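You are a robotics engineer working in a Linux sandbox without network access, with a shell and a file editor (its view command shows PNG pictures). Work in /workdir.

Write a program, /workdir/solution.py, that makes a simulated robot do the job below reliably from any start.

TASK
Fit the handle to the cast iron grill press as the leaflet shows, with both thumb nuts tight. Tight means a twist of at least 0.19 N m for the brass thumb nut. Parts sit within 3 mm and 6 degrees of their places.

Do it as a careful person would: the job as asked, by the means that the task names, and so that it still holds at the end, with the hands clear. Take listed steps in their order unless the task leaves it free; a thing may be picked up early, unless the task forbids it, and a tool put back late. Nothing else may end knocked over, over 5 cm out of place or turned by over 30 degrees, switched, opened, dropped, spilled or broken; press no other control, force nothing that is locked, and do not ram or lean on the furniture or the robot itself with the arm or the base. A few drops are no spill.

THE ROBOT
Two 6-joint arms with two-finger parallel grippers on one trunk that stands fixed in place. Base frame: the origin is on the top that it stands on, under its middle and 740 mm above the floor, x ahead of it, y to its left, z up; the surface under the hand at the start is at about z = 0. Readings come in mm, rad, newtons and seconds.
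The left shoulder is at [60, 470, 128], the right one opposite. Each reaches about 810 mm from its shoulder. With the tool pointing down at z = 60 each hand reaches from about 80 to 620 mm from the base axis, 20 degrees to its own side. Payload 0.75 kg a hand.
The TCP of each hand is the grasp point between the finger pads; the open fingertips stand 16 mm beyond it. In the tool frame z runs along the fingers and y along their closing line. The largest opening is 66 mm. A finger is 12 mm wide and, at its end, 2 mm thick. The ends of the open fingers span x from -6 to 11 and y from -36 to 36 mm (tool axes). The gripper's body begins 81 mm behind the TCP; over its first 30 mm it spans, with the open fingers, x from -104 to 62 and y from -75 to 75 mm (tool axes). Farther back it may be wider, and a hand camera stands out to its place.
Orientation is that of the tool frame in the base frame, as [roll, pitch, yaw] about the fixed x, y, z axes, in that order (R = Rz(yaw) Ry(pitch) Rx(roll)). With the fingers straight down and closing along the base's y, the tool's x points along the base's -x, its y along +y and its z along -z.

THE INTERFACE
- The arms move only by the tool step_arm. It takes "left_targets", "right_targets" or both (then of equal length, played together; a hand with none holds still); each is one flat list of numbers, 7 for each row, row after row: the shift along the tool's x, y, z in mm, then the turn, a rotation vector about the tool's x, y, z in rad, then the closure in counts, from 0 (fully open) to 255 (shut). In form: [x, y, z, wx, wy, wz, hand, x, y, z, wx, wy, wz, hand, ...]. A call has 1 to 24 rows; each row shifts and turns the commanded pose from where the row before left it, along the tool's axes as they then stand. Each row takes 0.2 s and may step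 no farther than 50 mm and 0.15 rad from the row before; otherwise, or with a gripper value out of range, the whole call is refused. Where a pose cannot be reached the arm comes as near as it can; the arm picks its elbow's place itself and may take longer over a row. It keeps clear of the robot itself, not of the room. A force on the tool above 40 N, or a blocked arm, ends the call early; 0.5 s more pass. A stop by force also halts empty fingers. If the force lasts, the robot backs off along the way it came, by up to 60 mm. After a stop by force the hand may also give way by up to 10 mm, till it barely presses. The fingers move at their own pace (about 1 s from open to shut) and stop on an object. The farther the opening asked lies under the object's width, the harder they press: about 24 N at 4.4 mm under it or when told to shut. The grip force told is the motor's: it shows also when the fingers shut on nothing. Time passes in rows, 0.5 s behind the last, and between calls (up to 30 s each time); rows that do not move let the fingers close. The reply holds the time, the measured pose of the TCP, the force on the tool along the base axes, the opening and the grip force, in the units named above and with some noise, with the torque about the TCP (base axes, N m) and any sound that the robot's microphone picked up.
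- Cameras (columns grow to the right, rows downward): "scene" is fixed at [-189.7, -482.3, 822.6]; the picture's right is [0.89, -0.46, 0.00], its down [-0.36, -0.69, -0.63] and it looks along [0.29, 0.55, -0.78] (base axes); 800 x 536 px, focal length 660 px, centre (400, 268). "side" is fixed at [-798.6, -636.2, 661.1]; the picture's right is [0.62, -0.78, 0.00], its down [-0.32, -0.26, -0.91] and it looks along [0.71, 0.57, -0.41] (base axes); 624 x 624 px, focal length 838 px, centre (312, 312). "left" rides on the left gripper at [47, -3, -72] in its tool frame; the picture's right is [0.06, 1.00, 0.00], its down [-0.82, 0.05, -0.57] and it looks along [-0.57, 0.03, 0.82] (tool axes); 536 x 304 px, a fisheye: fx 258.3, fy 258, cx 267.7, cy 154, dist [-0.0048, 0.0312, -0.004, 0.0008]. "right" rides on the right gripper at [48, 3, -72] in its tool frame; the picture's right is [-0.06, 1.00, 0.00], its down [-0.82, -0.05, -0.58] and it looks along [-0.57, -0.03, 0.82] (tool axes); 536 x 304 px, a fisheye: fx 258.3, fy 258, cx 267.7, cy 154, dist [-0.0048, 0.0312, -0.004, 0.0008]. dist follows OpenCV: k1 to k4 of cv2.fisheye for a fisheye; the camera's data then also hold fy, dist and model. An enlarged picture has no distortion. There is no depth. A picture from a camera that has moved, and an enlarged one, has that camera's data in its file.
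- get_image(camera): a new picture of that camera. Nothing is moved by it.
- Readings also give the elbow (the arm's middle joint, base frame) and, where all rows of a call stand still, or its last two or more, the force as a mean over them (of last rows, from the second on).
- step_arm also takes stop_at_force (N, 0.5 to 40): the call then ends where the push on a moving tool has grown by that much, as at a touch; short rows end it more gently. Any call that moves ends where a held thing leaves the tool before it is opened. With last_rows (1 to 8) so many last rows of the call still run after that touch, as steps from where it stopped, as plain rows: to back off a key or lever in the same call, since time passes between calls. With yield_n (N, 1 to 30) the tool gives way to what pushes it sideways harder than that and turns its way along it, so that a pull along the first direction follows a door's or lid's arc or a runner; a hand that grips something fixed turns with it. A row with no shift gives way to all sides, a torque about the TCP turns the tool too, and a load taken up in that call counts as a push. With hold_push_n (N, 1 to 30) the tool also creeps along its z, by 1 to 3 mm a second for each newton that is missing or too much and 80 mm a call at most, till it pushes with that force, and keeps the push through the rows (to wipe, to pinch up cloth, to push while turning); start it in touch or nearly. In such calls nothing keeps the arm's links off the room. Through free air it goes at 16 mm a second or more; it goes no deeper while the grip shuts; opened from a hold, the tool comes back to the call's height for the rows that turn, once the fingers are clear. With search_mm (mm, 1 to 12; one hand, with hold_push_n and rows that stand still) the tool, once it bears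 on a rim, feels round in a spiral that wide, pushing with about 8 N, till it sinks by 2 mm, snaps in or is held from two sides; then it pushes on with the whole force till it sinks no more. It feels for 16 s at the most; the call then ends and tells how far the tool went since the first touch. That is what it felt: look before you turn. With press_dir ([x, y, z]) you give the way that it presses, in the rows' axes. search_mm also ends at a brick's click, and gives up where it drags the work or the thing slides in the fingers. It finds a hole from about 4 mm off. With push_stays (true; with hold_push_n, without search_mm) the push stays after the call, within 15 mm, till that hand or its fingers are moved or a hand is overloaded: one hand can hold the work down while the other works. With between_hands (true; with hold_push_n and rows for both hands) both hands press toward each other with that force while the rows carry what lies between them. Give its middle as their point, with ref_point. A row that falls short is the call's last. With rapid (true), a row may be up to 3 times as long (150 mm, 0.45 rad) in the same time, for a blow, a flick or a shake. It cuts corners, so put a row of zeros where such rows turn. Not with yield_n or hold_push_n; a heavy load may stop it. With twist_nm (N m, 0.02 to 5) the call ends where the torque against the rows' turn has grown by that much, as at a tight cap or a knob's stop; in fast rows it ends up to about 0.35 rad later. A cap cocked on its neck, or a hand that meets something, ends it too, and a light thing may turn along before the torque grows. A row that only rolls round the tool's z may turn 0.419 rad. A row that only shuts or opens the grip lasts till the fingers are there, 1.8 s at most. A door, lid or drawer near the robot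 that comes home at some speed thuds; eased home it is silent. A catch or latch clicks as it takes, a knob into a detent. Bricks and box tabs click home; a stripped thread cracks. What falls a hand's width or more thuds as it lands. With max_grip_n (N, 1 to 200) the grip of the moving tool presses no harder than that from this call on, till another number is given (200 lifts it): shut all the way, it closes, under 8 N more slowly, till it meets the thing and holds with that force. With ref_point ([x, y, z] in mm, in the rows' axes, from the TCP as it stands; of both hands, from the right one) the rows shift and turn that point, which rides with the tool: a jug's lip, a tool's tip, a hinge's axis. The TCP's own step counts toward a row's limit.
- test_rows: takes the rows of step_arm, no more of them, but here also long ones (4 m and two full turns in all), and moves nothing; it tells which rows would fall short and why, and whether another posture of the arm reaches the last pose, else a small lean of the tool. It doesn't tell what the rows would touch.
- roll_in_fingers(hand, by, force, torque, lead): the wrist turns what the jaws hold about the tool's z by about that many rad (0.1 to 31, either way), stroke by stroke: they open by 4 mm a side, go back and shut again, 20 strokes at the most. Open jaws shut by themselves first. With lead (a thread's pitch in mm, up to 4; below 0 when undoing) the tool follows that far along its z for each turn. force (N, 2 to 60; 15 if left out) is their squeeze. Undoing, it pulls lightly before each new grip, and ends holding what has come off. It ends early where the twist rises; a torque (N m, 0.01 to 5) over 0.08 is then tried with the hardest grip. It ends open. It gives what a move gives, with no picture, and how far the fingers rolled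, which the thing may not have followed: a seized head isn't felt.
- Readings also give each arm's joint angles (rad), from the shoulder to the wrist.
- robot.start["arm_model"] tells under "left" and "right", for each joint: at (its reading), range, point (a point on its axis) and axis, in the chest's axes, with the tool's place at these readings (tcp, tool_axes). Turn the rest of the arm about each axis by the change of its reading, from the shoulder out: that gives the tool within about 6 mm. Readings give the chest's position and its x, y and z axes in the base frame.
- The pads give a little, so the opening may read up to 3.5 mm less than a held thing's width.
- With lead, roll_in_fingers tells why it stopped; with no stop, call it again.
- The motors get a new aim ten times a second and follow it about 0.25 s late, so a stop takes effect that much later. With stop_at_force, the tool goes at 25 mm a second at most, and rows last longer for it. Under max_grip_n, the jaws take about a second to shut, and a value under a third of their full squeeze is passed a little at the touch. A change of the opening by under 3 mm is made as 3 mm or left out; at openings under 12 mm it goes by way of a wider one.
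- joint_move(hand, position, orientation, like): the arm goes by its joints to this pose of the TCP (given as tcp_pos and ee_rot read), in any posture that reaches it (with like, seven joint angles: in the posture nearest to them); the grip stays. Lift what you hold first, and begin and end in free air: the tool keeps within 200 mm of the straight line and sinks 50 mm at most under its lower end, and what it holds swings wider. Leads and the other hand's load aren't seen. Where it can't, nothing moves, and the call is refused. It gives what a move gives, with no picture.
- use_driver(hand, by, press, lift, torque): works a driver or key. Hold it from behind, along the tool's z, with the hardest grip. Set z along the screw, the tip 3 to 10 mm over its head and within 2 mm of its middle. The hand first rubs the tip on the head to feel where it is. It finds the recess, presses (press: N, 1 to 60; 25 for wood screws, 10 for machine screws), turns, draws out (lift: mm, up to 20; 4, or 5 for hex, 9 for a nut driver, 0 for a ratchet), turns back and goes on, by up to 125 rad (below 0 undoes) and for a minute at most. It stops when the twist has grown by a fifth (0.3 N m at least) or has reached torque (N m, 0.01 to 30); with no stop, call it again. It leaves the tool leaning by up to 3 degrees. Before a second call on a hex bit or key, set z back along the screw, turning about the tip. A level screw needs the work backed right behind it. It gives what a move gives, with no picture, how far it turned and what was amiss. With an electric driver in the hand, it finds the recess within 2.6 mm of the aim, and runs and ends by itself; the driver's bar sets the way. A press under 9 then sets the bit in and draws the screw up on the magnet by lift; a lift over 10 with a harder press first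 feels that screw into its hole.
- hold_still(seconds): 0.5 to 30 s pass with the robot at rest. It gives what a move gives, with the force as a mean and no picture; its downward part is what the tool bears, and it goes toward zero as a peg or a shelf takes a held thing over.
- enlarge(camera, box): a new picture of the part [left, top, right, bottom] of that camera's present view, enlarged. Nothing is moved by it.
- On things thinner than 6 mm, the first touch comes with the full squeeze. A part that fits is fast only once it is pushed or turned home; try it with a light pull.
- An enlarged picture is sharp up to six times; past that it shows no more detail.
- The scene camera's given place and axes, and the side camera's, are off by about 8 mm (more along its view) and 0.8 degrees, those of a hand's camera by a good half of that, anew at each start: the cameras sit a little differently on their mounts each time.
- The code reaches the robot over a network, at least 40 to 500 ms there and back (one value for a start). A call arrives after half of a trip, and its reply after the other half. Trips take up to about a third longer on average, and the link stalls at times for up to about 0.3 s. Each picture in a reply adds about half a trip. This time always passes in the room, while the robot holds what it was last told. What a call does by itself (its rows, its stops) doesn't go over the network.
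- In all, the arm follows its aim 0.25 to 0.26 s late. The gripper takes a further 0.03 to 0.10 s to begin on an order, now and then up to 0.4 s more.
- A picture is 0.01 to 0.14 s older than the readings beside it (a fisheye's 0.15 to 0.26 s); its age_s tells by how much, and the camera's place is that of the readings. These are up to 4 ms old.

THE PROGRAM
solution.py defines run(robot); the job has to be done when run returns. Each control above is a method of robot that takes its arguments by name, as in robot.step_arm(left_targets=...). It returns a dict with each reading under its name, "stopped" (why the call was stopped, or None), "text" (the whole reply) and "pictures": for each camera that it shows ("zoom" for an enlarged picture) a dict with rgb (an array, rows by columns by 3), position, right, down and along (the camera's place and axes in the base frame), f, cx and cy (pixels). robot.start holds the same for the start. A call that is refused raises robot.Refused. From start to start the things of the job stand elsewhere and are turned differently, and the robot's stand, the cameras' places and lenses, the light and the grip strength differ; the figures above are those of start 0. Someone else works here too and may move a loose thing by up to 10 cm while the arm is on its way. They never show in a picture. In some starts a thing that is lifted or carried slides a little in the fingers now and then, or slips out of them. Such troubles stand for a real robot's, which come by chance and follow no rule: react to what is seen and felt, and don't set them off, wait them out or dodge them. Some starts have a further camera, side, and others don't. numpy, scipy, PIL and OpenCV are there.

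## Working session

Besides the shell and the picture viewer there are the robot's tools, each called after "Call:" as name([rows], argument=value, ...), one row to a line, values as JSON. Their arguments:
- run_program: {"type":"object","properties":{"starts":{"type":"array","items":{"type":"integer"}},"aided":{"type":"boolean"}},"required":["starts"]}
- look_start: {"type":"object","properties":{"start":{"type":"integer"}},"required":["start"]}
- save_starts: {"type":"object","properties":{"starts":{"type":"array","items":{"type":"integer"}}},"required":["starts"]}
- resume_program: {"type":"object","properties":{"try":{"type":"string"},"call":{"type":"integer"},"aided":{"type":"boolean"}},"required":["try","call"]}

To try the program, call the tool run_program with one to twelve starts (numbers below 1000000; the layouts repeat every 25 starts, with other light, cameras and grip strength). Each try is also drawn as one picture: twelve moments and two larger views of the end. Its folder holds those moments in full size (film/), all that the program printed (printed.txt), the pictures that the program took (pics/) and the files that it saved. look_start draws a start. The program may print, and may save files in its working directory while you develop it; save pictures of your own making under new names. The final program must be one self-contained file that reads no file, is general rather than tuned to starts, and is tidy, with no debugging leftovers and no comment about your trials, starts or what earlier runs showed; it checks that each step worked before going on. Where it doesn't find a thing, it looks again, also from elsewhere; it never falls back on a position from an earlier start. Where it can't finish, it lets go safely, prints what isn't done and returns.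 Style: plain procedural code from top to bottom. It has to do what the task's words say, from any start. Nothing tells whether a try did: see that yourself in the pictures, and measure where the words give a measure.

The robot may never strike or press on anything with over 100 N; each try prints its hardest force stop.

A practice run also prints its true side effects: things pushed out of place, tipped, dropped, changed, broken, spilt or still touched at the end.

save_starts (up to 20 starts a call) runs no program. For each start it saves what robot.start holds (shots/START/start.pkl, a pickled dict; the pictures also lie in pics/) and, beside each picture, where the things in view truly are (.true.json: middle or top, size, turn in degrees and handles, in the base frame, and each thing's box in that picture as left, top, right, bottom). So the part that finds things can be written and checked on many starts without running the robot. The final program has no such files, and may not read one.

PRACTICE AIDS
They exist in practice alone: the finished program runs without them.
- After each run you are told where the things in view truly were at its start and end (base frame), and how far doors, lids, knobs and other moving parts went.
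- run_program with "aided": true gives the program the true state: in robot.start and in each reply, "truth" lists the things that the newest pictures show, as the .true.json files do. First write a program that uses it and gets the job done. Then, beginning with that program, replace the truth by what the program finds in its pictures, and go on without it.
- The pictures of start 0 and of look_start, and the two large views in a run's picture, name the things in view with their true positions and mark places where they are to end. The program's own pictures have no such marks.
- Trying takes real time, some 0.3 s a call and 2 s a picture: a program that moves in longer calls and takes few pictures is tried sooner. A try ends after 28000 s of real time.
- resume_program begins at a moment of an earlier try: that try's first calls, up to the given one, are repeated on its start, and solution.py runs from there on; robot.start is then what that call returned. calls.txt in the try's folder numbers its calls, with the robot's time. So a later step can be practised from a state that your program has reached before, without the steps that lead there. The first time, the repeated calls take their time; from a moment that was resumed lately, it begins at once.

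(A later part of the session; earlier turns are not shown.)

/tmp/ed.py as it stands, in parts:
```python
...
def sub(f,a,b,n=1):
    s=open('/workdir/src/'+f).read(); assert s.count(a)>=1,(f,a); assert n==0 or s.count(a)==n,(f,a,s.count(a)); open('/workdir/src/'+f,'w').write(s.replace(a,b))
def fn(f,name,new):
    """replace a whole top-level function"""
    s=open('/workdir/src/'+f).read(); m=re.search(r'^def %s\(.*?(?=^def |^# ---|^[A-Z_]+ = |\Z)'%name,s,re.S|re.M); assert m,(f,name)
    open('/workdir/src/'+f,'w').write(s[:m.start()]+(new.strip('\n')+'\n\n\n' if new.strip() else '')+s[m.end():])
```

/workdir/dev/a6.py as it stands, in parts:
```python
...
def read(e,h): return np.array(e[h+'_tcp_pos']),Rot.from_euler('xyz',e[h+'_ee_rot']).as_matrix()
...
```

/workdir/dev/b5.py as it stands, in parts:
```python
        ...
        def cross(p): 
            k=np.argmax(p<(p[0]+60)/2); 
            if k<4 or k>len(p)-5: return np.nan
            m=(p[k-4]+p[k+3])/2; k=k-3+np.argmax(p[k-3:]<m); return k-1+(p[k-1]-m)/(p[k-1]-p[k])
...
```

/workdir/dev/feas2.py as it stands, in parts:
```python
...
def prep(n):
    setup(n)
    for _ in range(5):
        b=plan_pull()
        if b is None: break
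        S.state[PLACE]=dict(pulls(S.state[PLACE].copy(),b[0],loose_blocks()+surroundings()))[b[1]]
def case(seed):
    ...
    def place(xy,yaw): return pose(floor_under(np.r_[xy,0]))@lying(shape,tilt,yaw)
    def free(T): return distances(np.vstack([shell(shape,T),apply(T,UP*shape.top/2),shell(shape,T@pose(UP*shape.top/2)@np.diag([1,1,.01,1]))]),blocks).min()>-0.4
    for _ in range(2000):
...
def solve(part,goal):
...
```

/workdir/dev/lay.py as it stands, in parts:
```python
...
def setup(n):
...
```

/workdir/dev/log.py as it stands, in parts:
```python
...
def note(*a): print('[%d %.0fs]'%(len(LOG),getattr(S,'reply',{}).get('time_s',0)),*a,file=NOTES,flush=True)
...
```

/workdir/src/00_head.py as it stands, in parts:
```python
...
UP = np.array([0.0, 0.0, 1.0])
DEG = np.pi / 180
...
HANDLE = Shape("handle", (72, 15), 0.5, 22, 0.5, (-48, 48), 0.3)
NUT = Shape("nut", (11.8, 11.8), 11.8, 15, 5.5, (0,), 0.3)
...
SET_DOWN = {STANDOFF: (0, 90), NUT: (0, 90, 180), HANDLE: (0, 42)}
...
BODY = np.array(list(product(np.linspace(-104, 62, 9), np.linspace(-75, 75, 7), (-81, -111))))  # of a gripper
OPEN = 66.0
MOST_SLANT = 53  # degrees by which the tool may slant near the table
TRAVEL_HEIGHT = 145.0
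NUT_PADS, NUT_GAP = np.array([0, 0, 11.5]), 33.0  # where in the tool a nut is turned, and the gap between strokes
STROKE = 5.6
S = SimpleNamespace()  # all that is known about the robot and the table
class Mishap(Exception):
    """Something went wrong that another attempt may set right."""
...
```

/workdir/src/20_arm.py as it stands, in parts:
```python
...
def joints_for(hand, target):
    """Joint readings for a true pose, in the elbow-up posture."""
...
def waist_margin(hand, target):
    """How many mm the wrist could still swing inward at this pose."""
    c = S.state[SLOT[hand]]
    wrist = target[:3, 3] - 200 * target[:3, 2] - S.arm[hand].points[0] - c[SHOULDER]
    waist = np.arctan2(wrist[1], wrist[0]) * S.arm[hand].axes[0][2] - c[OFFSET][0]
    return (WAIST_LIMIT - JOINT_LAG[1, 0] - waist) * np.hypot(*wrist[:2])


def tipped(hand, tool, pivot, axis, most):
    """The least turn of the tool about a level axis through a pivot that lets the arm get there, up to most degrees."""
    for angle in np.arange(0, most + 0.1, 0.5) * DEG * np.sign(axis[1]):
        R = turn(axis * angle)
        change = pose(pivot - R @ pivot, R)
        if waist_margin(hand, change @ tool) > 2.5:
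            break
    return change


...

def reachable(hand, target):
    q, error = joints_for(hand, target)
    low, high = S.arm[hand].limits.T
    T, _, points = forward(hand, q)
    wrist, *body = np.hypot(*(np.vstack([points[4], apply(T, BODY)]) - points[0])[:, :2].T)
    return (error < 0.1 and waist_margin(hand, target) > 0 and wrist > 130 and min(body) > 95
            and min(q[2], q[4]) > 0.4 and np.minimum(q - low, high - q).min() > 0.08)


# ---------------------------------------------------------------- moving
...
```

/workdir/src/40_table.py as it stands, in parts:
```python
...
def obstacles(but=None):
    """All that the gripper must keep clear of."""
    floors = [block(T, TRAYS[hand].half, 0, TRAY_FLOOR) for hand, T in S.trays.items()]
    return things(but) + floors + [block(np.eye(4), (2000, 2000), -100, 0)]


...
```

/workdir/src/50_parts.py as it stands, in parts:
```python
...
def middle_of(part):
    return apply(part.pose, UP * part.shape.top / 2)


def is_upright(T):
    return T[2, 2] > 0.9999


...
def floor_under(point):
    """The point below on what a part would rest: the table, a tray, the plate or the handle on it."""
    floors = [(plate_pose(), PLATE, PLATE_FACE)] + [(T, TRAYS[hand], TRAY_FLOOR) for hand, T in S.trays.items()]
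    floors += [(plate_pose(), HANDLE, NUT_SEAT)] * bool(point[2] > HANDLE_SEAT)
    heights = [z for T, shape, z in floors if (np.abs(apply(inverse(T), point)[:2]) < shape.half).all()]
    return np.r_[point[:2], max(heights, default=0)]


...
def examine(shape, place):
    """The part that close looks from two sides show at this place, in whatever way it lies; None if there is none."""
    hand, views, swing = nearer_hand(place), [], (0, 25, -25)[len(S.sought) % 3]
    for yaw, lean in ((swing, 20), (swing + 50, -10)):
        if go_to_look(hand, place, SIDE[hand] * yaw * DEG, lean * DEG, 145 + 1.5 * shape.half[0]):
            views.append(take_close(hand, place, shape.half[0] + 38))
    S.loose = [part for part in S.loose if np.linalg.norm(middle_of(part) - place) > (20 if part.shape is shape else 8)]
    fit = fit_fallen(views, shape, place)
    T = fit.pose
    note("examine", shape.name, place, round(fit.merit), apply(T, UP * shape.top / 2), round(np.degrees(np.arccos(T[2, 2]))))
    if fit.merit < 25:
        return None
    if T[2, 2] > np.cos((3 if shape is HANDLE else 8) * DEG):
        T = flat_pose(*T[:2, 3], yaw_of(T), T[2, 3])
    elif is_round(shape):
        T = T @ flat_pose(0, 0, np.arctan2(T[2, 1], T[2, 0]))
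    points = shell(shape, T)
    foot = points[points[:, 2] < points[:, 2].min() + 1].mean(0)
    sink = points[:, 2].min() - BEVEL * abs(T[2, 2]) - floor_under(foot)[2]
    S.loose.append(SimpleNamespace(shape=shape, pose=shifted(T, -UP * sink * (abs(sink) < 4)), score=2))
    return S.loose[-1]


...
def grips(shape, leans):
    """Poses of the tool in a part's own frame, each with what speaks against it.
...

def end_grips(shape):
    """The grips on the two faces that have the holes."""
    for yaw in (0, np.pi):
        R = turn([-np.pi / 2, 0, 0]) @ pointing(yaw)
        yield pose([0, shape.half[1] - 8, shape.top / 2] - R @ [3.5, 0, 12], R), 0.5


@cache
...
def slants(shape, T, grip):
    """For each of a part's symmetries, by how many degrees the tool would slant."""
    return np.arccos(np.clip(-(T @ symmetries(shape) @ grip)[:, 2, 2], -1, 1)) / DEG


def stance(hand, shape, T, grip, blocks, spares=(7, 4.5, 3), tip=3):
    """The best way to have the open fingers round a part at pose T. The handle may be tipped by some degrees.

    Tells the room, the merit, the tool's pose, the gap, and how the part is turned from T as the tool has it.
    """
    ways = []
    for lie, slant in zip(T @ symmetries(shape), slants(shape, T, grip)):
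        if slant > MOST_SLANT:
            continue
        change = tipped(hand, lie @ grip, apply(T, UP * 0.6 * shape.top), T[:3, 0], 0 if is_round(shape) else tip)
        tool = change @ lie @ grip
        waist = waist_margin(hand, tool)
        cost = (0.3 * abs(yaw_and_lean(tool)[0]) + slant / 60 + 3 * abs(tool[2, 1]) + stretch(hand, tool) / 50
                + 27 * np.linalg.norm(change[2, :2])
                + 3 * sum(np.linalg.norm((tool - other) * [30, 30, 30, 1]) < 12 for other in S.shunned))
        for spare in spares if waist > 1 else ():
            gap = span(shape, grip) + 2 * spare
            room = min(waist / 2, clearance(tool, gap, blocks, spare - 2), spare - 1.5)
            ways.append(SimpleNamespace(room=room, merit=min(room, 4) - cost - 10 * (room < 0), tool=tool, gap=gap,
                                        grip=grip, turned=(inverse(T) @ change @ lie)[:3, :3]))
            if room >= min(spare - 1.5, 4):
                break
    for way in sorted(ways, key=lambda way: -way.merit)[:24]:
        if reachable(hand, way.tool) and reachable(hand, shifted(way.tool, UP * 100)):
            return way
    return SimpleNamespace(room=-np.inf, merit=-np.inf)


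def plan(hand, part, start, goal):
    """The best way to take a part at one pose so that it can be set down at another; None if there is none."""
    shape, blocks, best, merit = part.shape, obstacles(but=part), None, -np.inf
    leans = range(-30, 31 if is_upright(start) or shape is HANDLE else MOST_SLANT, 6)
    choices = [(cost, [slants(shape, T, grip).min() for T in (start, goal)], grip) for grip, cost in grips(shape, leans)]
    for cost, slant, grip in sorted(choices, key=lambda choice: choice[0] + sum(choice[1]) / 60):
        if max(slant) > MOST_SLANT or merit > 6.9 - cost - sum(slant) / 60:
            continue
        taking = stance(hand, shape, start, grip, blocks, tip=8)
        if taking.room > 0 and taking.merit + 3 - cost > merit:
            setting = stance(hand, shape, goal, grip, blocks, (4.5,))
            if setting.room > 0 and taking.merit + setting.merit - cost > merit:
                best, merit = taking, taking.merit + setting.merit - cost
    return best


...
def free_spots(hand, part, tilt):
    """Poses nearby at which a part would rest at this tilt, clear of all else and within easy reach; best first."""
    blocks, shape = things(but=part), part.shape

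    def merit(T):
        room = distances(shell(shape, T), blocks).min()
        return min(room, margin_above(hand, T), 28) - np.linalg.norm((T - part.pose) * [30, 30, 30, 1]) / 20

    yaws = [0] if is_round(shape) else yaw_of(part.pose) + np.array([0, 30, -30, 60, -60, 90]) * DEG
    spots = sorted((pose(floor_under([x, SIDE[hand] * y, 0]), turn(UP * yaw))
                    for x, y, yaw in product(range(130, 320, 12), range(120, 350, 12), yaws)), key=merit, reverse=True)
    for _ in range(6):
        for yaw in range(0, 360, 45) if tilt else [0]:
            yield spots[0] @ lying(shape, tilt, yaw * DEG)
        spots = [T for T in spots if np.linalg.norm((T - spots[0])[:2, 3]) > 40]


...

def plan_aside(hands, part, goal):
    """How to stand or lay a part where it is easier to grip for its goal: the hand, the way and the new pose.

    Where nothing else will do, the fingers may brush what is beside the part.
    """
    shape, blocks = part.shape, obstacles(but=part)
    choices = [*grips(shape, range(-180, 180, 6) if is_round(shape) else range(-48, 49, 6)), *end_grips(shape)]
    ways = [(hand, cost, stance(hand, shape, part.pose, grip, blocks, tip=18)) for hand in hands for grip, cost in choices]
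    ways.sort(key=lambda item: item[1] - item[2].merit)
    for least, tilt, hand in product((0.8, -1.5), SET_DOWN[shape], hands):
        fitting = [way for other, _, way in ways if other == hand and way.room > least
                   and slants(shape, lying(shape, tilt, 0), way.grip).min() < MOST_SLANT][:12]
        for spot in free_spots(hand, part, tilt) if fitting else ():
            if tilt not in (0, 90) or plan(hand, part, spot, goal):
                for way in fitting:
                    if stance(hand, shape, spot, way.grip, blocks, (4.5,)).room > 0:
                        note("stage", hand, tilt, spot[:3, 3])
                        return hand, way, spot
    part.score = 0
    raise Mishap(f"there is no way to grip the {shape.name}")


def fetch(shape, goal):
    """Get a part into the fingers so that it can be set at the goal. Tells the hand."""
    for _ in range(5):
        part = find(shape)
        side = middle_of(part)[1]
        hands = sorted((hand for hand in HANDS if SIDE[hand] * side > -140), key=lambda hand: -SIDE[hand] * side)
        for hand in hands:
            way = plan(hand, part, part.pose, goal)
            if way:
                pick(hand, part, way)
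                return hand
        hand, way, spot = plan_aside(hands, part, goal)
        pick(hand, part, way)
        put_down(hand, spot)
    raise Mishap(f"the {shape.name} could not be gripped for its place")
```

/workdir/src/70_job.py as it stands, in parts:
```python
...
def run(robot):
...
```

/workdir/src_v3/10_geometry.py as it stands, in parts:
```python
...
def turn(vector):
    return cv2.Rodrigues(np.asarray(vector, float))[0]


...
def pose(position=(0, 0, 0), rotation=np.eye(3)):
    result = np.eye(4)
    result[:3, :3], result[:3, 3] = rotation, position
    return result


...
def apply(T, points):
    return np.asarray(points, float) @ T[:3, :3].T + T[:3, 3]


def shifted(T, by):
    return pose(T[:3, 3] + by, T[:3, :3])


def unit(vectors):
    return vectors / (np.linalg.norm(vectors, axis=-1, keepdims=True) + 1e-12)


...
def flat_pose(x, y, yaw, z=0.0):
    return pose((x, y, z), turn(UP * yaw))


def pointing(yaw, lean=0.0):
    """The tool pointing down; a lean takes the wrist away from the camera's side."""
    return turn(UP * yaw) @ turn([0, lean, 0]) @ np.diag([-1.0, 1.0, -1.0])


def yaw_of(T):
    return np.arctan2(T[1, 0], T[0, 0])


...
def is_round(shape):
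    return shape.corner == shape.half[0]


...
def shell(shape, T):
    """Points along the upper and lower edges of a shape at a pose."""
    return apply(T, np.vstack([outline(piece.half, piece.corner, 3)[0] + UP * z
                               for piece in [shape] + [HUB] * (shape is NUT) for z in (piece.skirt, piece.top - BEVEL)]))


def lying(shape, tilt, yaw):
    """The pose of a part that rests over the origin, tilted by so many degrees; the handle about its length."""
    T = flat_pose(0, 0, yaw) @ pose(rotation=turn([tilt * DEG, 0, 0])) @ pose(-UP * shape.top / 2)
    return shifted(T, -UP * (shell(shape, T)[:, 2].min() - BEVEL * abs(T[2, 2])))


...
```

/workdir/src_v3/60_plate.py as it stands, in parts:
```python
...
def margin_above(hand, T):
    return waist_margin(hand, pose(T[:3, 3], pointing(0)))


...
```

View /tmp/a.png

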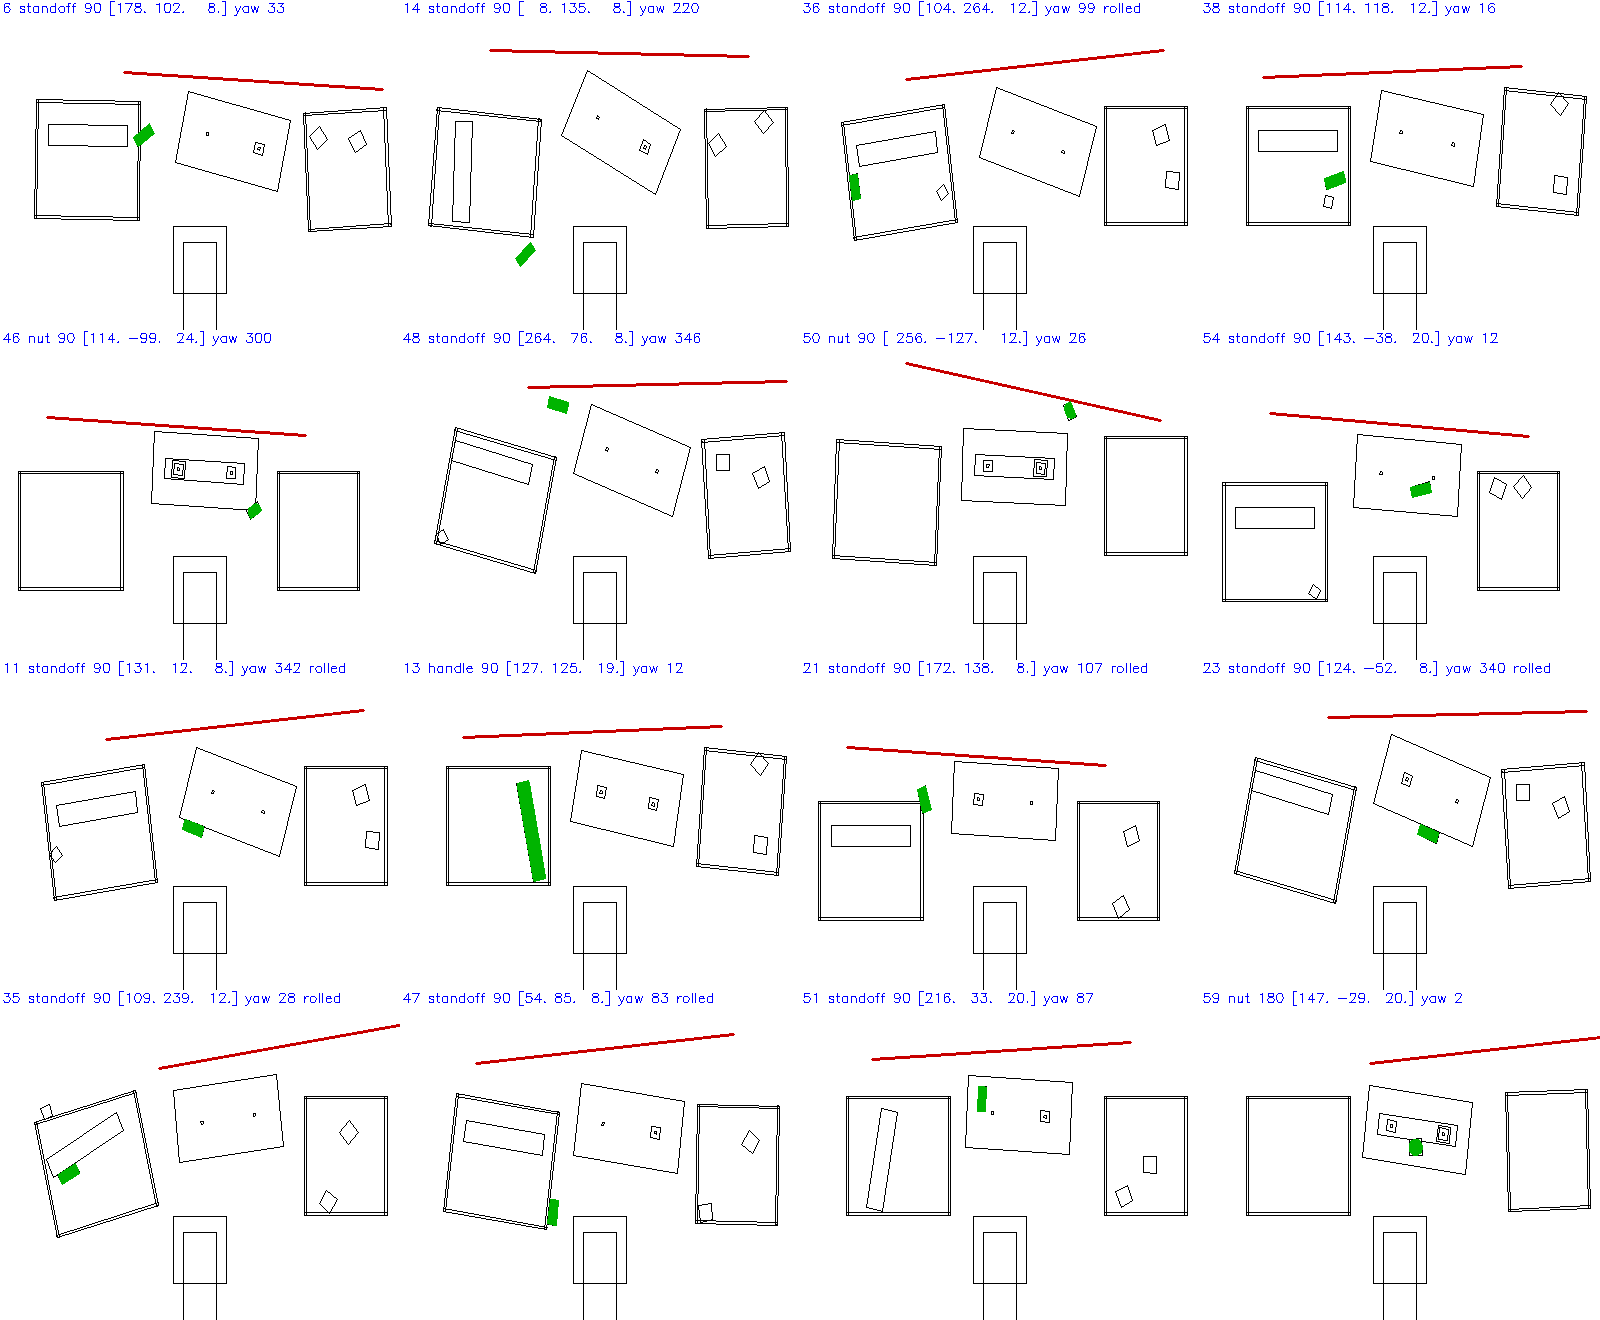

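```bash
cd /workdir && python3 - <<'E'
import sys; sys.path.insert(0,'dev')
from ed import *
fn('50_parts.py','end_grips','''
def end_grips(shape):
    """The grips on the two faces that have the holes."""
    for yaw, (pad, cost) in product((0, np.pi), (((3.5, 12), 0.5), ((3.5, 16), 1), ((-1, 14), 1.5), ((8, 14), 1.5))):
        R = turn([-np.pi / 2, 0, 0]) @ pointing(yaw)
        yield pose([0, shape.half[1] - 8, shape.top / 2] - R @ [pad[0], 0, pad[1]], R), cost
''')
fn('50_parts.py','plan_aside','''
def plan_aside(hands, part, goal):
    """How to stand or lay a part where it is easier to grip for its goal: the hand, the way and the new pose.

    Where nothing else will do, the fingers may brush what is beside the part.
    """
    shape, blocks, plans = part.shape, obstacles(but=part), []
    least = -1.5 if sum(other.shape is shape for other in S.loose) > 1 else -4.5
    leans = [side * lean for side in (1, -1) for lean in (0, 10, 20, 30, 42, 48, 60, 75, 90)]
    choices = [*grips(shape, leans + [180 - lean for lean in leans] * is_round(shape)), *end_grips(shape)]
    for tilt, hand in product(SET_DOWN[shape], hands):
        ways = [(cost, stance(hand, shape, part.pose, grip, blocks, tip=18)) for grip, cost in choices
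                if slants(shape, lying(shape, tilt, 0), grip).min() < MOST_SLANT]
        ways = [way for _, way in sorted(ways, key=lambda item: item[0] - item[1].merit) if way.room > least][:12]
        for spot in free_spots(hand, part, tilt) if ways else ():
            if tilt in (0, 90) and not plan(hand, part, spot, pose(floor_under(spot[:3, 3])) if tilt else goal):
                continue
            way = next((way for way in ways if stance(hand, shape, spot, way.grip, blocks, (4.5,)).room > 0), None)
            if way:
                plans.append((hand, way, spot))
                break
        if plans and plans[-1][1].room > 0.8:
            break
    if not plans:
        part.score = 0
        raise Mishap(f"there is no way to grip the {shape.name}")
    return max(plans, key=lambda choice: choice[1].room)
''')
sub('20_arm.py','''    for angle in np.arange(0, most + 0.1, 0.5) * DEG * np.sign(axis[1]):
''','''    helps = waist_margin(hand, shifted(tool, np.cross(axis, UP))) > waist_margin(hand, tool)
    for angle in np.arange(0, most + 0.1, 0.5) * (DEG if helps else -DEG):
''')
sub('50_parts.py','''    if T[2, 2] > np.cos((3 if shape is HANDLE else 8) * DEG):
        T = flat_pose(*T[:2, 3], yaw_of(T), T[2, 3])
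    elif is_round(shape):
''','''    askew, middle = (np.arccos(T[2, 2]) + np.pi / 4) % (np.pi / 2) - np.pi / 4, apply(T, UP * shape.top / 2)
    if abs(askew) < (3 if shape is HANDLE else 8) * DEG:
        T = pose(middle, turn(askew * unit(np.cross(T[:3, 2], UP)))) @ shifted(T, -middle)
    if is_round(shape):
''')
sub('50_parts.py','''        hand, way, spot = plan_aside(hands, part, goal)
''','''        hand, way, spot = plan_aside(hands, part, goal)
        note("stage", hand, round(np.degrees(np.arccos(spot[2, 2]))), spot[:3, 3])
''')
s=open('dev/feas2.py').read()
s=s.replace("    setup(n)\n","    setup(n); S.loose=[p for i,p in enumerate(S.loose) if sum(q.shape is p.shape for q in S.loose[:i])<(1 if p.shape is HANDLE else 2)]\n")
s=s.replace("shell(shape,T@pose(UP*shape.top/2)@np.diag([1,1,.01,1]))]","*[shell(shape,T@pose(UP*shape.top*f)@np.diag([1,1,.01,1])) for f in np.arange(.1,1,.1)*(shape is not NUT)+.6*(shape is NUT)]]")
open('dev/feas2.py','w').write(s)
E
(timeout 560 python3 dev/feas2.py "range(0,200,2)" > /tmp/a0 2>&1 &); timeout 560 python3 dev/feas2.py "range(1,200,2)" > /tmp/a1 2>&1; sleep 5; cat /tmp/a0 /tmp/a1 | wc -l;  cat /tmp/a0 /tmp/a1 | grep -E "FAIL|LOOP|'[lr] -|Error" | cut -c1-170; cat /tmp/a0 /tmp/a1 | grep -c "\['direct"
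```

```text
52
4 nut 180 [  96. -173.   12.] yaw 322  ['r 1.7  [-8. 20.] ->180', 'r 2.5  [-150.   -0.] ->180', 'r 2.5  [-150.   -0.] ->180', 'r 2.5  [-150.   -0.] ->180', 'r 2.5  [-150.
6 standoff 90 [200. 135.  12.] yaw 173  ['l -0.9 end [-7.  0.] ->90', 'l 1.6  [-90. -48.] ->0', 'direct l 3.7 [45.  6.]'] 37
8 nut 180 [  81. -154.    8.] yaw 176  ['r 1.7  [-34.  20.] ->180', 'r 2.5  [ 0. -0.] ->180', 'r 2.5  [ 0. -0.] ->180', 'r 2.5  [ 0. -0.] ->180', 'r 2.5  [ 0. -0.] ->180'
14 standoff 90 [  8. 135.   8.] yaw 220  ['l -1.6 end [-140.  -45.] ->90', 'direct l 0.6 [135. -48.]'] 3
36 standoff 90 [104. 264.  12.] yaw 99 rolled ['FAIL'] 6
38 standoff 90 [114. 118.  12.] yaw 16  ['l -0.2 end [16. 30.] ->90', 'l 1.6  [-90. -48.] ->0', 'direct l 5.5 [ -0. -24.]'] 34
50 nut 90 [ 256. -127.   12.] yaw 26  ['r -2.4 end [-154.   15.] ->90', 'direct r 4.2 [-90. -48.]'] 46
54 standoff 90 [143. -38.  20.] yaw 12  ['r -0.4  [-78.  -0.] ->90', 'r 1.1  [135. -48.] ->0', 'direct r 5.3 [90.  6.]'] 25
11 standoff 90 [131.  12.   8.] yaw 342 rolled ['FAIL'] 9
13 handle 90 [127. 125.  19.] yaw 12  ['FAIL'] 1
17 nut 180 [ 199. -174.    8.] yaw 245  ['r 2.5  [80. -0.] ->180', 'r 2.5  [ 0. -0.] ->180', 'r 2.5  [ 0. -0.] ->180', 'r 2.5  [ 0. -0.] ->180', 'r 2.5  [ 0. -0.] ->180',
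19 nut 180 [ 156. -119.   20.] yaw 8  ['r 1.7  [-82.  20.] ->180', 'r 2.5  [-75.  -0.] ->180', 'r 2.5  [-75.  -0.] ->180', 'r 2.5  [-75.  -0.] ->180', 'r 2.5  [-75.  -0.]
21 standoff 90 [174. 133.   8.] yaw 97 rolled ['l 4.8 end [-83.  -0.] ->90', 'l 5.4 end [-45. -15.] ->90', 'l 5.4 end [-45. -15.] ->90', 'l 5.4 end [-45. -15.] ->90', 'l 
25 nut 90 [165. -92.  24.] yaw 37  ['r -0.7  [127. -49.] ->0', 'direct r 4.8 [-0.  0.]'] 33
35 standoff 90 [109. 239.  12.] yaw 28 rolled ['l -0.3 end [-152.  -15.] ->90', 'l 1.6  [180. -48.] ->0', 'direct l 5.5 [-30.  18.]'] 14
41 nut 90 [135.  16.  24.] yaw 205  ['l -1.5  [-65. -34.] ->90', 'direct l 3.3 [180. -43.]'] 13
43 nut 90 [126.  18.  12.] yaw 302 rolled ['l -1.2  [-148.  -34.] ->90', 'direct l 4.2 [-90. -48.]'] 23
18
```

```bash
cd /workdir && cat > /tmp/p.py <<'E'
import sys; sys.path.insert(0,'/workdir/dev')
from feas2 import *
import cProfile,pstats
for seed in (8,21):
    part,goal,txt=case(seed); print(txt); shape=part.shape; h='right' if shape is NUT else 'left'
    part.pose=next(free_spots(h,part,180 if shape is NUT else 90)); blocks=obstacles(but=part); print(middle_of(part))
    for tilt in (0,90):
        ch=[(g,c) for g,c in grips(shape,[42,48,-42,-48,132,138,-132,-138]) if slants(shape,lying(shape,tilt,0),g).min()<53]
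        ws=[stance(h,shape,part.pose,g,blocks,tip=18) for g,c in ch]; print(tilt,[round(float(w.room),1) for w in ws])
        ws=[w for w in ws if w.room>0]
        for k,spot in enumerate(free_spots(h,part,tilt)):
            if k>9: break
            print('  ',spot[:3,3].round(),bool(plan(h,part,spot,pose(floor_under(spot[:3,3])) if tilt else goal)),[round(float(stance(h,shape,spot,w.grip,blocks,(4.5,)).room),1) for w in ws])
part,goal,txt=case(50)
cProfile.run('solve(part,goal)','/tmp/prof'); pstats.Stats('/tmp/prof').sort_stats('cumtime').print_stats(16)
E
timeout 500 python3 /tmp/p.py | cut -c1-200 | grep -v '^$'
```

```text
8 nut 180 [  81. -154.    8.] yaw 176 
[ 154.  -228.    11.5]
0 [-inf, -inf, -inf, -inf, -inf, -inf, -inf, -inf, -inf, -inf, -inf, -inf, -inf, -inf, -inf, -inf, -inf, -inf, -inf, -inf, -inf, -inf, -inf, -inf]
   [ 154. -228.    4.] True []
   [ 142. -276.    4.] True []
   [ 250. -348.    0.] True []
   [ 298. -348.    0.] True []
   [ 202. -348.    0.] True []
   [ 214. -168.    0.] True []
90 [-inf, -inf, -inf, -inf, -inf, -inf, -inf, -inf, -inf, -inf, -inf, -inf, -inf, -inf, -inf, -inf, -inf, -inf, -inf, -inf, -inf, -inf, -inf, -inf, -5.2, -4.9, -5.4, -4.7, -4.1, -5.0, -7.7, -7.4, -6.9
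   [ 154. -220.   16.] False []
   [ 149. -223.   16.] False []
   [ 146. -228.   16.] False []
   [ 149. -233.   16.] False []
   [ 154. -236.   16.] False []
   [ 159. -233.   16.] False []
   [ 162. -228.   16.] False []
   [ 159. -223.   16.] False []
   [ 142. -268.   16.] False []
   [ 137. -271.   16.] False []
21 standoff 90 [174. 133.   8.] yaw 97 rolled
[202.   132.     7.85]
0 [-25.0, -22.0, -23.2, -19.7, -16.6, -17.7, -27.2, -25.9, -24.7, -21.6, -20.1, -19.0, -28.7, -26.9, -25.9, -35.1, -29.4, -31.7, -28.9, -26.0, -27.3, -25.8, -22.6, -23.8]
   [202. 132.   0.] True []
   [202. 180.   0.] True []
   [214. 300.   0.] True []
   [202. 228.   0.] True []
   [262. 312.   0.] True []
   [310. 312.   0.] True []
90 [-25.0, -22.0, -23.2, -19.7, -16.6, -17.7, -27.2, -25.9, -24.7, -21.6, -20.1, -19.0, -28.7, -26.9, -25.9, -35.1, -29.4, -31.7, -28.9, -26.0, -27.3, -25.8, -22.6, -23.8]
   [202. 150.   8.] False []
   [189. 145.   8.] False []
   [184. 132.   8.] False []
   [189. 119.   8.] False []
   [202. 114.   8.] False []
   [215. 119.   8.] False []
   [220. 132.   8.] False []
   [215. 145.   8.] False []
   [202. 198.   8.] False []
   [189. 193.   8.] False []
Sat Dec 26 19:38:14 2026    /tmp/prof
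         30130827 function calls (30130823 primitive calls) in 52.474 seconds
   Ordered by: cumulative time
   List reduced from 202 to 16 due to restriction <16>
   ncalls  tottime  percall  cumtime  percall filename:lineno(function)
        1    0.000    0.000   52.474   52.474 {built-in method builtins.exec}
        1    0.000    0.000   52.474   52.474 <string>:1(<module>)
        1    0.000    0.000   52.474   52.474 /workdir/dev/feas2.py:39(solve)
      751    0.159    0.000   47.072    0.063 /workdir/src/50_parts.py:191(stance)
        1    0.010    0.010   46.491   46.491 /workdir/src/50_parts.py:318(plan_aside)
     3051    0.086    0.000   40.771    0.013 /workdir/src/20_arm.py:104(reachable)
     3051    0.067    0.000   40.199    0.013 /workdir/src/20_arm.py:68(joints_for)
     3051    1.331    0.000   39.548    0.013 /workdir/src/20_arm.py:38(solve_joints)
   168285   10.998    0.000   22.150    0.000 /workdir/src/20_arm.py:12(forward)
    54601    0.868    0.000   19.551    0.000 /workdir/src/20_arm.py:29(true_pose)
  1323234    1.256    0.000   11.138    0.000 /workdir/src/10_geometry.py:3(turn)
       16    0.008    0.000   11.011    0.688 /workdir/src/50_parts.py:219(plan)
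    52981    0.351    0.000   10.675    0.000 /workdir/src/20_arm.py:24(jacobian)
  1323234    9.536    0.000    9.536    0.000 {Rodrigues}
    54601    1.493    0.000    5.347    0.000 /workdir/src/10_geometry.py:7(turn_vector)
```

```bash
cd /workdir && python3 - <<'E'
import sys; sys.path.insert(0,'dev')
from ed import *
fn('20_arm.py','reachable','''
def reachable(hand, target):
    arm = S.arm[hand]
    wrist, *body = np.hypot(*(apply(target, np.vstack([-200 * UP, BODY])) - arm.points[0])[:, :2].T)
    if wrist < 130 or min(body) < 95 or waist_margin(hand, target) < 0:
        return False
    q, error = joints_for(hand, target)
    return error < 0.1 and min(q[2], q[4]) > 0.4 and np.minimum(q - arm.limits[:, 0], arm.limits[:, 1] - q).min() > 0.08
''')
sub('50_parts.py','''    for way in sorted(ways, key=lambda way: -way.merit)[:24]:
        if reachable''','''    for way in sorted(ways, key=lambda way: -way.merit)[:24]:
        if way.room > -5 and reachable''')
sub('50_parts.py','''        return min(room, margin_above(hand, T), 28) -''','''        return min(room, margin_above(hand, T), 80 if tilt else 28) -''')
sub('50_parts.py','range(120, 350, 12), yaws','range(120, 400, 12), yaws')
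E
(timeout 560 python3 dev/feas2.py "range(0,200,2)" > /tmp/a0 2>&1 &); timeout 560 python3 dev/feas2.py "range(1,200,2)" > /tmp/a1 2>&1; sleep 5; cat /tmp/a0 /tmp/a1 | wc -l;  cat /tmp/a0 /tmp/a1 | grep -E "FAIL|LOOP|'[lr] -|Error" | cut -c1-170; cat /tmp/a0 /tmp/a1 | grep -c "\['direct"
```

```text
114
6 standoff 90 [200. 135.  12.] yaw 173  ['l -0.9 end [-7.  0.] ->90', 'l 1.6  [-90. -48.] ->0', 'direct l 5.5 [-0.  6.]'] 14
14 standoff 90 [  8. 135.   8.] yaw 220  ['l -1.6 end [-140.  -45.] ->90', 'direct l 1.6 [-90. -48.]'] 3
36 standoff 90 [104. 264.  12.] yaw 99 rolled ['FAIL'] 2
38 standoff 90 [114. 118.  12.] yaw 16  ['l -0.2 end [16. 30.] ->90', 'l 1.6  [180. -48.] ->0', 'direct l 5.5 [-0. 18.]'] 10
50 nut 90 [ 256. -127.   12.] yaw 26  ['r -2.4 end [-154.   15.] ->90', 'direct r 4.2 [ 90. -48.]'] 8
54 standoff 90 [143. -38.  20.] yaw 12  ['r -0.4  [-78.  -0.] ->90', 'r 1.6  [ 90. -48.] ->0', 'direct r 5.5 [-90.   6.]'] 8
68 standoff 90 [107. 130.   8.] yaw 278  ['FAIL'] 3
74 standoff 90 [ 82. 136.  12.] yaw 210 rolled ['l -1.1  [-60.  16.] ->90', 'l 1.6  [-90. -48.] ->0', 'direct l 5.5 [-0.  0.]'] 9
76 nut 180 [ 158. -108.   20.] yaw 140  ['r 2.5  [-145.   -0.] ->180', 'r 2.5  [ 0. -0.] ->180', 'r 2.5  [ 0. -0.] ->180', 'r 2.5  [ 0. -0.] ->180', 'r 2.5  [ 0. -0.] ->1
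82 nut 180 [163. -69.  20.] yaw 90  ['r -3.7  [-165.   -0.] ->180', 'r 2.5  [-75.  -0.] ->180', 'r 2.5  [-75.  -0.] ->180', 'r 2.5  [-75.  -0.] ->180', 'r 2.5  [-75.  -0.
96 nut 180 [ 151. -170.   12.] yaw 241  ['r 2.5  [ 1. -0.] ->180', 'r 2.5  [ 0. -0.] ->180', 'r 2.5  [ 0. -0.] ->180', 'r 2.5  [ 0. -0.] ->180', 'r 2.5  [ 0. -0.] ->180',
100 nut 90 [135. -35.  24.] yaw 317  ['FAIL'] 5
104 nut 0 [162. -10.  20.] yaw 295  ['l -2.4  [85. 20.] ->0', 'direct l 4.4 [90.  6.]'] 17
106 nut 180 [194. -43.  20.] yaw 131  ['FAIL'] 11
11 standoff 90 [131.  12.   8.] yaw 342 rolled ['FAIL'] 3
13 handle 90 [127. 125.  19.] yaw 12  ['FAIL'] 1
25 nut 90 [165. -92.  24.] yaw 37  ['r -0.7  [127. -49.] ->0', 'direct r 4.8 [-0.  0.]'] 8
35 standoff 90 [109. 239.  12.] yaw 28 rolled ['l -0.3 end [-152.  -15.] ->90', 'l 1.6  [-90. -48.] ->0', 'direct l 5.5 [-0. 18.]'] 9
43 nut 90 [126.  18.  12.] yaw 302 rolled ['l -2.5  [-148.  -34.] ->90', 'direct l 3.3 [180. -43.]'] 8
47 standoff 90 [54. 85.  8.] yaw 83 rolled ['l -3.1  [-7. 31.] ->90', 'l 1.6  [-90. -48.] ->0', 'direct l 5.5 [-0.  0.]'] 18
49 standoff 90 [71. 45.  8.] yaw 5  ['FAIL'] 2
59 nut 180 [147. -29.  20.] yaw 2  ['FAIL'] 9
61 standoff 90 [62. 52.  8.] yaw 77  ['FAIL'] 3
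73 nut 180 [177. -78.  20.] yaw 343  ['FAIL'] 13
85 nut 180 [ 179. -167.    8.] yaw 93  ['r 2.5  [-72.  -0.] ->180', 'r 2.5  [ 0. -0.] ->180', 'r 2.5  [ 0. -0.] ->180', 'r 2.5  [ 0. -0.] ->180', 'r 2.5  [ 0. -0.] ->180'
87 nut 180 [174. -65.  20.] yaw 216  ['r -1.6  [-159.   -0.] ->180', 'r 1.3  [ 0. 42.] ->90', 'direct r 4.2 [135. -48.]'] 16
36
```

```bash
cd /workdir && cat > /tmp/p.py <<'E'
import sys; sys.path.insert(0,'/workdir/dev')
from feas2 import *
for seed in (96,85,76):
    part,goal,txt=case(seed); print(txt); shape=part.shape; h='right' if shape is NUT else 'left'; blocks=obstacles(but=part)
    ch=[(g,c) for g,c in grips(shape,[132,138,-132,-138])]
    for T in list(free_spots(h,part,180))[::16]:
        ws=[stance(h,shape,T,g,blocks,tip=18) for g,c in ch]; print(T[:3,3].round(),[max(-9,round(float(w.room),1)) for w in ws])
    for k,spot in enumerate(free_spots(h,part,90)):
        if plan(h,part,spot,pose(floor_under(spot[:3,3]))): print('  ',k,spot[:3,3].round(),[max(-9,round(float(stance(h,shape,spot,g,blocks,(4.5,)).room),1)) for g,c in ch[2::6]])
E
timeout 500 python3 /tmp/p.py | cut -c1-200 | grep -v '^$'
```

```text
96 nut 180 [ 151. -170.   12.] yaw 241 
[ 262. -288.   15.] [-4.9, -4.5, 1.3, -2.1, -4.8, -0.7, -4.8, -4.2, 1.3, -1.7, -4.2, -0.5, -9, -9, -9, -9, -9, -9, -9, -9, -9, -2.0, -3.8, -9]
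[ 298. -312.   15.] [-4.9, -4.5, 1.3, -2.1, -4.8, -0.7, -4.8, -4.2, 1.3, -1.7, -4.2, -0.5, -9, -9, -9, -9, -9, -9, -9, -9, -9, -2.0, -3.8, -9]
[ 286. -360.   15.] [-4.9, -4.5, 1.3, -2.1, -4.8, -0.7, -4.8, -4.2, 1.3, -1.7, -4.2, -0.5, -9, -9, -9, -9, -9, -9, -9, -9, -9, -2.0, -3.8, -9]
   0 [ 262. -280.   12.] [-9, -9, -9, -9]
   1 [ 257. -283.   12.] [-9, -9, 1.9, 0.9]
   2 [ 254. -288.   12.] [-9, -9, 3.0, 1.9]
   6 [ 270. -288.   12.] [0.2, -9, 1.9, 1.6]
   8 [ 250. -328.   12.] [-9, -9, -9, -9]
   9 [ 245. -331.   12.] [-9, -9, 3.0, 3.0]
   10 [ 242. -336.   12.] [-9, -9, -9, -9]
   13 [ 255. -341.   12.] [0.2, -9, 3.0, 3.0]
   16 [ 298. -304.   12.] [-9, -9, -9, -9]
   17 [ 293. -307.   12.] [-9, -9, -9, -9]
   18 [ 290. -312.   12.] [-9, -9, 3.0, 3.0]
   22 [ 306. -312.   12.] [0.2, -9, 3.0, 3.0]
   24 [ 238. -376.   12.] [-4.8, -9, 3.0, 1.6]
   25 [ 233. -379.   12.] [-9, -9, 1.9, 1.9]
   26 [ 230. -384.   12.] [-9, -9, -9, -9]
   28 [ 238. -392.   12.] [0.2, -9, 3.0, 3.0]
   29 [ 243. -389.   12.] [0.2, -9, 3.0, 3.0]
   32 [ 286. -352.   12.] [-9, -9, -9, -9]
   33 [ 281. -355.   12.] [-9, -9, 3.0, 3.0]
   34 [ 278. -360.   12.] [-9, -9, -9, -9]
   37 [ 291. -365.   12.] [0.2, -9, 3.0, 3.0]
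   40 [ 310. -388.   12.] [-9, -9, -9, -9]
   41 [ 305. -391.   12.] [0.2, -9, 3.0, 3.0]
   42 [ 302. -396.   12.] [-9, -9, 1.9, -9]
   43 [ 305. -401.   12.] [-9, -9, 3.0, -9]
   45 [ 315. -401.   12.] [0.2, -9, 3.0, 3.0]
85 nut 180 [ 179. -167.    8.] yaw 93 
[ 250. -396.   15.] [-4.9, -4.5, 1.3, -2.1, -4.8, -0.7, -4.8, -4.2, 1.3, -1.7, -4.2, -0.5, -9, -9, -9, -9, -9, -9, -9, -9, -9, -2.0, -3.8, -9]
[ 202. -396.   15.] [-4.9, -4.5, 1.3, -2.1, -4.8, -0.7, -4.8, -4.2, 1.3, -1.7, -4.2, -0.5, -9, -9, -9, -9, -9, -9, -9, -9, -9, -2.0, -3.8, -9]
[ 274. -360.   15.] [-4.9, -4.5, 1.3, -2.1, -4.8, -0.7, -4.8, -4.2, 1.3, -1.7, -4.2, -0.5, -9, -9, -9, -9, -9, -9, -9, -9, -9, -2.0, -3.8, -9]
   0 [ 250. -388.   12.] [-9, -9, 2.4, -3.5]
   1 [ 245. -391.   12.] [-9, -9, 1.9, -1.6]
   9 [ 149. -271.   16.] [-9, -9, -9, -9]
   10 [ 146. -276.   16.] [-9, -9, -9, -9]
   12 [ 154. -284.   16.] [-9, -9, -9, -9]
   17 [ 197. -391.   12.] [-9, -9, -9, -9]
   20 [ 202. -404.   12.] [-9, -9, -9, -9]
   29 [ 267. -269.   12.] [-9, -9, -9, -9]
   32 [ 274. -352.   12.] [-9, -9, -9, -9]
   37 [ 279. -365.   12.] [-9, -9, -9, -9]
   40 [ 262. -304.   12.] [-9, -9, -9, -9]
   45 [ 267. -317.   12.] [-9, -9, -9, -9]
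76 nut 180 [ 158. -108.   20.] yaw 140 
[ 310. -360.   15.] [-4.9, -4.5, 1.3, -2.1, -4.8, -0.7, -4.8, -4.2, 1.3, -1.7, -4.3, -0.5, -9, -9, -9, -9, -9, -9, -9, -9, -9, -2.0, -3.8, -9]
[ 310. -312.   15.] [-4.9, -4.5, 1.3, -2.1, -4.8, -0.7, -4.8, -4.2, 1.3, -1.7, -4.2, -0.5, -9, -9, -9, -9, -9, -9, -9, -9, -9, -2.0, -3.8, -9]
[ 238. -396.   15.] [-4.9, -4.5, 1.3, -2.1, -4.8, -0.7, -4.8, -4.2, 1.3, -1.7, -4.2, -0.5, -9, -9, -9, -9, -9, -9, -9, -9, -9, -2.0, -3.8, -9]
   0 [ 310. -352.   12.] [-9, -9, -9, -9]
   1 [ 305. -355.   12.] [-3.8, -9, 3.0, 3.0]
   2 [ 302. -360.   12.] [-9, -9, 2.1, -9]
   5 [ 315. -365.   12.] [0.2, -9, 3.0, 3.0]
   8 [ 286. -388.   12.] [-9, -9, 3.0, 0.3]
   9 [ 281. -391.   12.] [-9, -9, 3.0, 3.0]
   10 [ 278. -396.   12.] [-9, -9, -9, -9]
   12 [ 286. -404.   12.] [0.2, -9, 3.0, 3.0]
   13 [ 291. -401.   12.] [0.2, -9, 3.0, 3.0]
   16 [ 310. -304.   12.] [-9, -9, -9, -9]
   17 [ 305. -307.   12.] [-3.8, -9, 3.0, 3.0]
   21 [ 315. -317.   12.] [0.2, -9, 3.0, 3.0]
   22 [ 318. -312.   12.] [-9, -9, -9, -9]
   25 [ 149. -271.   16.] [-9, -9, -9, -9]
   27 [ 149. -281.   16.] [-9, -9, -9, -9]
   28 [ 154. -284.   16.] [-9, -9, -9, -9]
   32 [ 238. -388.   12.] [-9, -9, 3.0, 3.0]
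   33 [ 233. -391.   12.] [-9, -9, 0.4, -9]
   34 [ 230. -396.   12.] [-9, -9, -9, -9]
   36 [ 238. -404.   12.] [0.2, -9, 3.0, 3.0]
   40 [ 274. -280.   12.] [-9, -9, -9, -9]
   41 [ 269. -283.   12.] [-9, -9, 3.0, 3.0]
   45 [ 279. -293.   12.] [0.2, -9, 3.0, 3.0]
   46 [ 282. -288.   12.] [-9, -9, -9, -9]
```

```bash
cd /workdir && python3 - <<'E'
import sys; sys.path.insert(0,'dev')
from ed import *
sub('50_parts.py','''    leans = range(-30, 31 if is_upright(start) or shape is HANDLE else MOST_SLANT, 6)
''','''    leans = [*range(-30, 31, 6), *(() if is_upright(start) or shape is HANDLE else TURNING_LEANS)]
''')
sub('50_parts.py','(0, 10, 20, 30, 42, 48, 60, 75, 90)','(0, 10, 20, 30, *TURNING_LEANS, 64, 77, 90)')
sub('00_head.py','''MOST_SLANT = 53  # degrees by which the tool may slant near the table
''','''MOST_SLANT = 53  # degrees by which the tool may slant near the table
TURNING_LEANS = (38, 45, 52)  # gripped so, a part can be given a quarter turn
''')
E
(timeout 400 python3 dev/feas2.py "range(0,140,2)" > /tmp/a0 2>&1 &); timeout 400 python3 dev/feas2.py "range(1,140,2)" > /tmp/a1 2>&1; sleep 5; cat /tmp/a0 /tmp/a1 | wc -l;  cat /tmp/a0 /tmp/a1 | grep -E "FAIL|LOOP|Error" | cut -c1-120; cat /tmp/a0 /tmp/a1 | grep  "\['direct" | grep " 90 " | cut -c1-100 | head -12
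```

```text
59
36 standoff 90 [104. 264.  12.] yaw 99 rolled ['FAIL'] 5
3 nut 180 [ 184. -239.   12.] yaw 192  ['r 2.5  [-3. -0.] ->180', 'r 2.5  [ 0. -0.] ->180', 'r 2.5  [ 0. -0.] ->180', 'r
11 standoff 90 [131.  12.   8.] yaw 342 rolled ['FAIL'] 6
13 handle 90 [127. 125.  19.] yaw 12  ['FAIL'] 2
49 standoff 90 [71. 45.  8.] yaw 5  ['FAIL'] 4
10 nut 90 [ 145. -208.   16.] yaw 14  ['direct r 4.6 [104. -38.]'] 0
22 nut 90 [ 210. -164.   12.] yaw 342  ['direct r 3.3 [ 72. -46.]'] 1
24 standoff 90 [92. 96.  8.] yaw 228  ['direct r 1.5 [138. -45.]'] 1
```

```bash
cd /workdir; ps aux | grep feas | head -4; cat /tmp/a0 /tmp/a1 | awk '$NF>20' | cut -c1-190; sed -i 's/(96,85,76)/(3,)/; s/\[132,138,-132,-138\]/[128,135,142]/' /tmp/p.py; timeout 200 python3 /tmp/p.py | cut -c1-150 | head -20
```

```text
agent     3881  0.0  0.0   4320  2656 ?        S    19:57   0:00 grep feas
4 nut 180 [  96. -173.   12.] yaw 322  ['r 1.7  [-8. 20.] ->180', 'r 1.3  [ 0. 38.] ->90', 'direct r 3.8 [-45. -45.]'] 25
8 nut 180 [  81. -154.    8.] yaw 176  ['r 1.7  [-34.  20.] ->180', 'r 1.3  [-15.  38.] ->90', 'direct r 4.3 [-45. -45.]'] 46
38 standoff 90 [114. 118.  12.] yaw 16  ['l -0.2 end [16. 30.] ->90', 'l 1.5  [-0. 38.] ->0', 'direct l 5.5 [-0. 18.]'] 24
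58 nut 180 [ 123. -130.   20.] yaw 181  ['r 1.4  [-74.  30.] ->180', 'r 1.3  [-15.  38.] ->90', 'direct r 4.3 [-45. -45.]'] 54
3 nut 180 [ 184. -239.   12.] yaw 192  ['r 2.5  [-3. -0.] ->180', 'r 2.5  [ 0. -0.] ->180', 'r 2.5  [ 0. -0.] ->180', 'r 2.5  [ 0. -0.] ->180', 'r 2.5  [ 0. -0.] ->180', 'LOOP'] 80
5 nut 180 [216. -88.   7.] yaw 164  ['r 2.0  [-76.  10.] ->180', 'r 1.3  [-15.  38.] ->90', 'direct r 4.1 [135. -52.]'] 34
17 nut 180 [ 199. -174.    8.] yaw 245  ['r 2.5  [80. -0.] ->180', 'r 1.3  [-75.  38.] ->90', 'direct r 1.1 [ 90. -52.]'] 30
3 nut 180 [ 184. -239.   12.] yaw 192 
[ 310. -336.   15.] [-4.9, -4.6, 1.3, -2.3, -9, -0.8, -4.8, -4.4, 1.3, -1.9, -4.5, -0.6, -4.6, -4.1, 1.3, -1.5, -3.8, -0.4]
[ 286. -300.   15.] [-4.9, -4.6, 1.3, -2.3, -9, -0.8, -4.8, -4.4, 1.3, -1.9, -4.5, -0.6, -4.6, -4.1, 1.3, -1.5, -3.8, -0.4]
[ 166. -252.   19.] [-2.8, -2.5, 1.3, -2.3, -3.1, -0.8, -2.2, -1.8, 1.3, -1.9, -1.9, -0.6, -1.6, -1.9, 1.3, -1.5, -2.2, -0.4]
   0 [ 310. -328.   12.] [-9, -9, -9]
   1 [ 305. -331.   12.] [-3.7, -9, -9]
   2 [ 302. -336.   12.] [-1.9, -9, -9]
   8 [ 310. -376.   12.] [-9, -9, -9]
   9 [ 305. -379.   12.] [-2.5, -9, -9]
   13 [ 315. -389.   12.] [3.0, -9, -9]
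   16 [ 286. -292.   12.] [-9, -9, -9]
   17 [ 281. -295.   12.] [-3.7, -9, -9]
   21 [ 291. -305.   12.] [3.0, -9, -9]
   22 [ 294. -300.   12.] [-9, -9, -9]
   24 [ 262. -388.   12.] [-9, -9, -9]
   25 [ 257. -391.   12.] [-9, -9, -9]
   33 [ 161. -247.   16.] [-9, -9, -9]
   40 [ 262. -340.   12.] [-9, -9, -9]
   41 [ 257. -343.   12.] [0.4, -9, -9]
   42 [ 254. -348.   12.] [-9, -9, -9]
```

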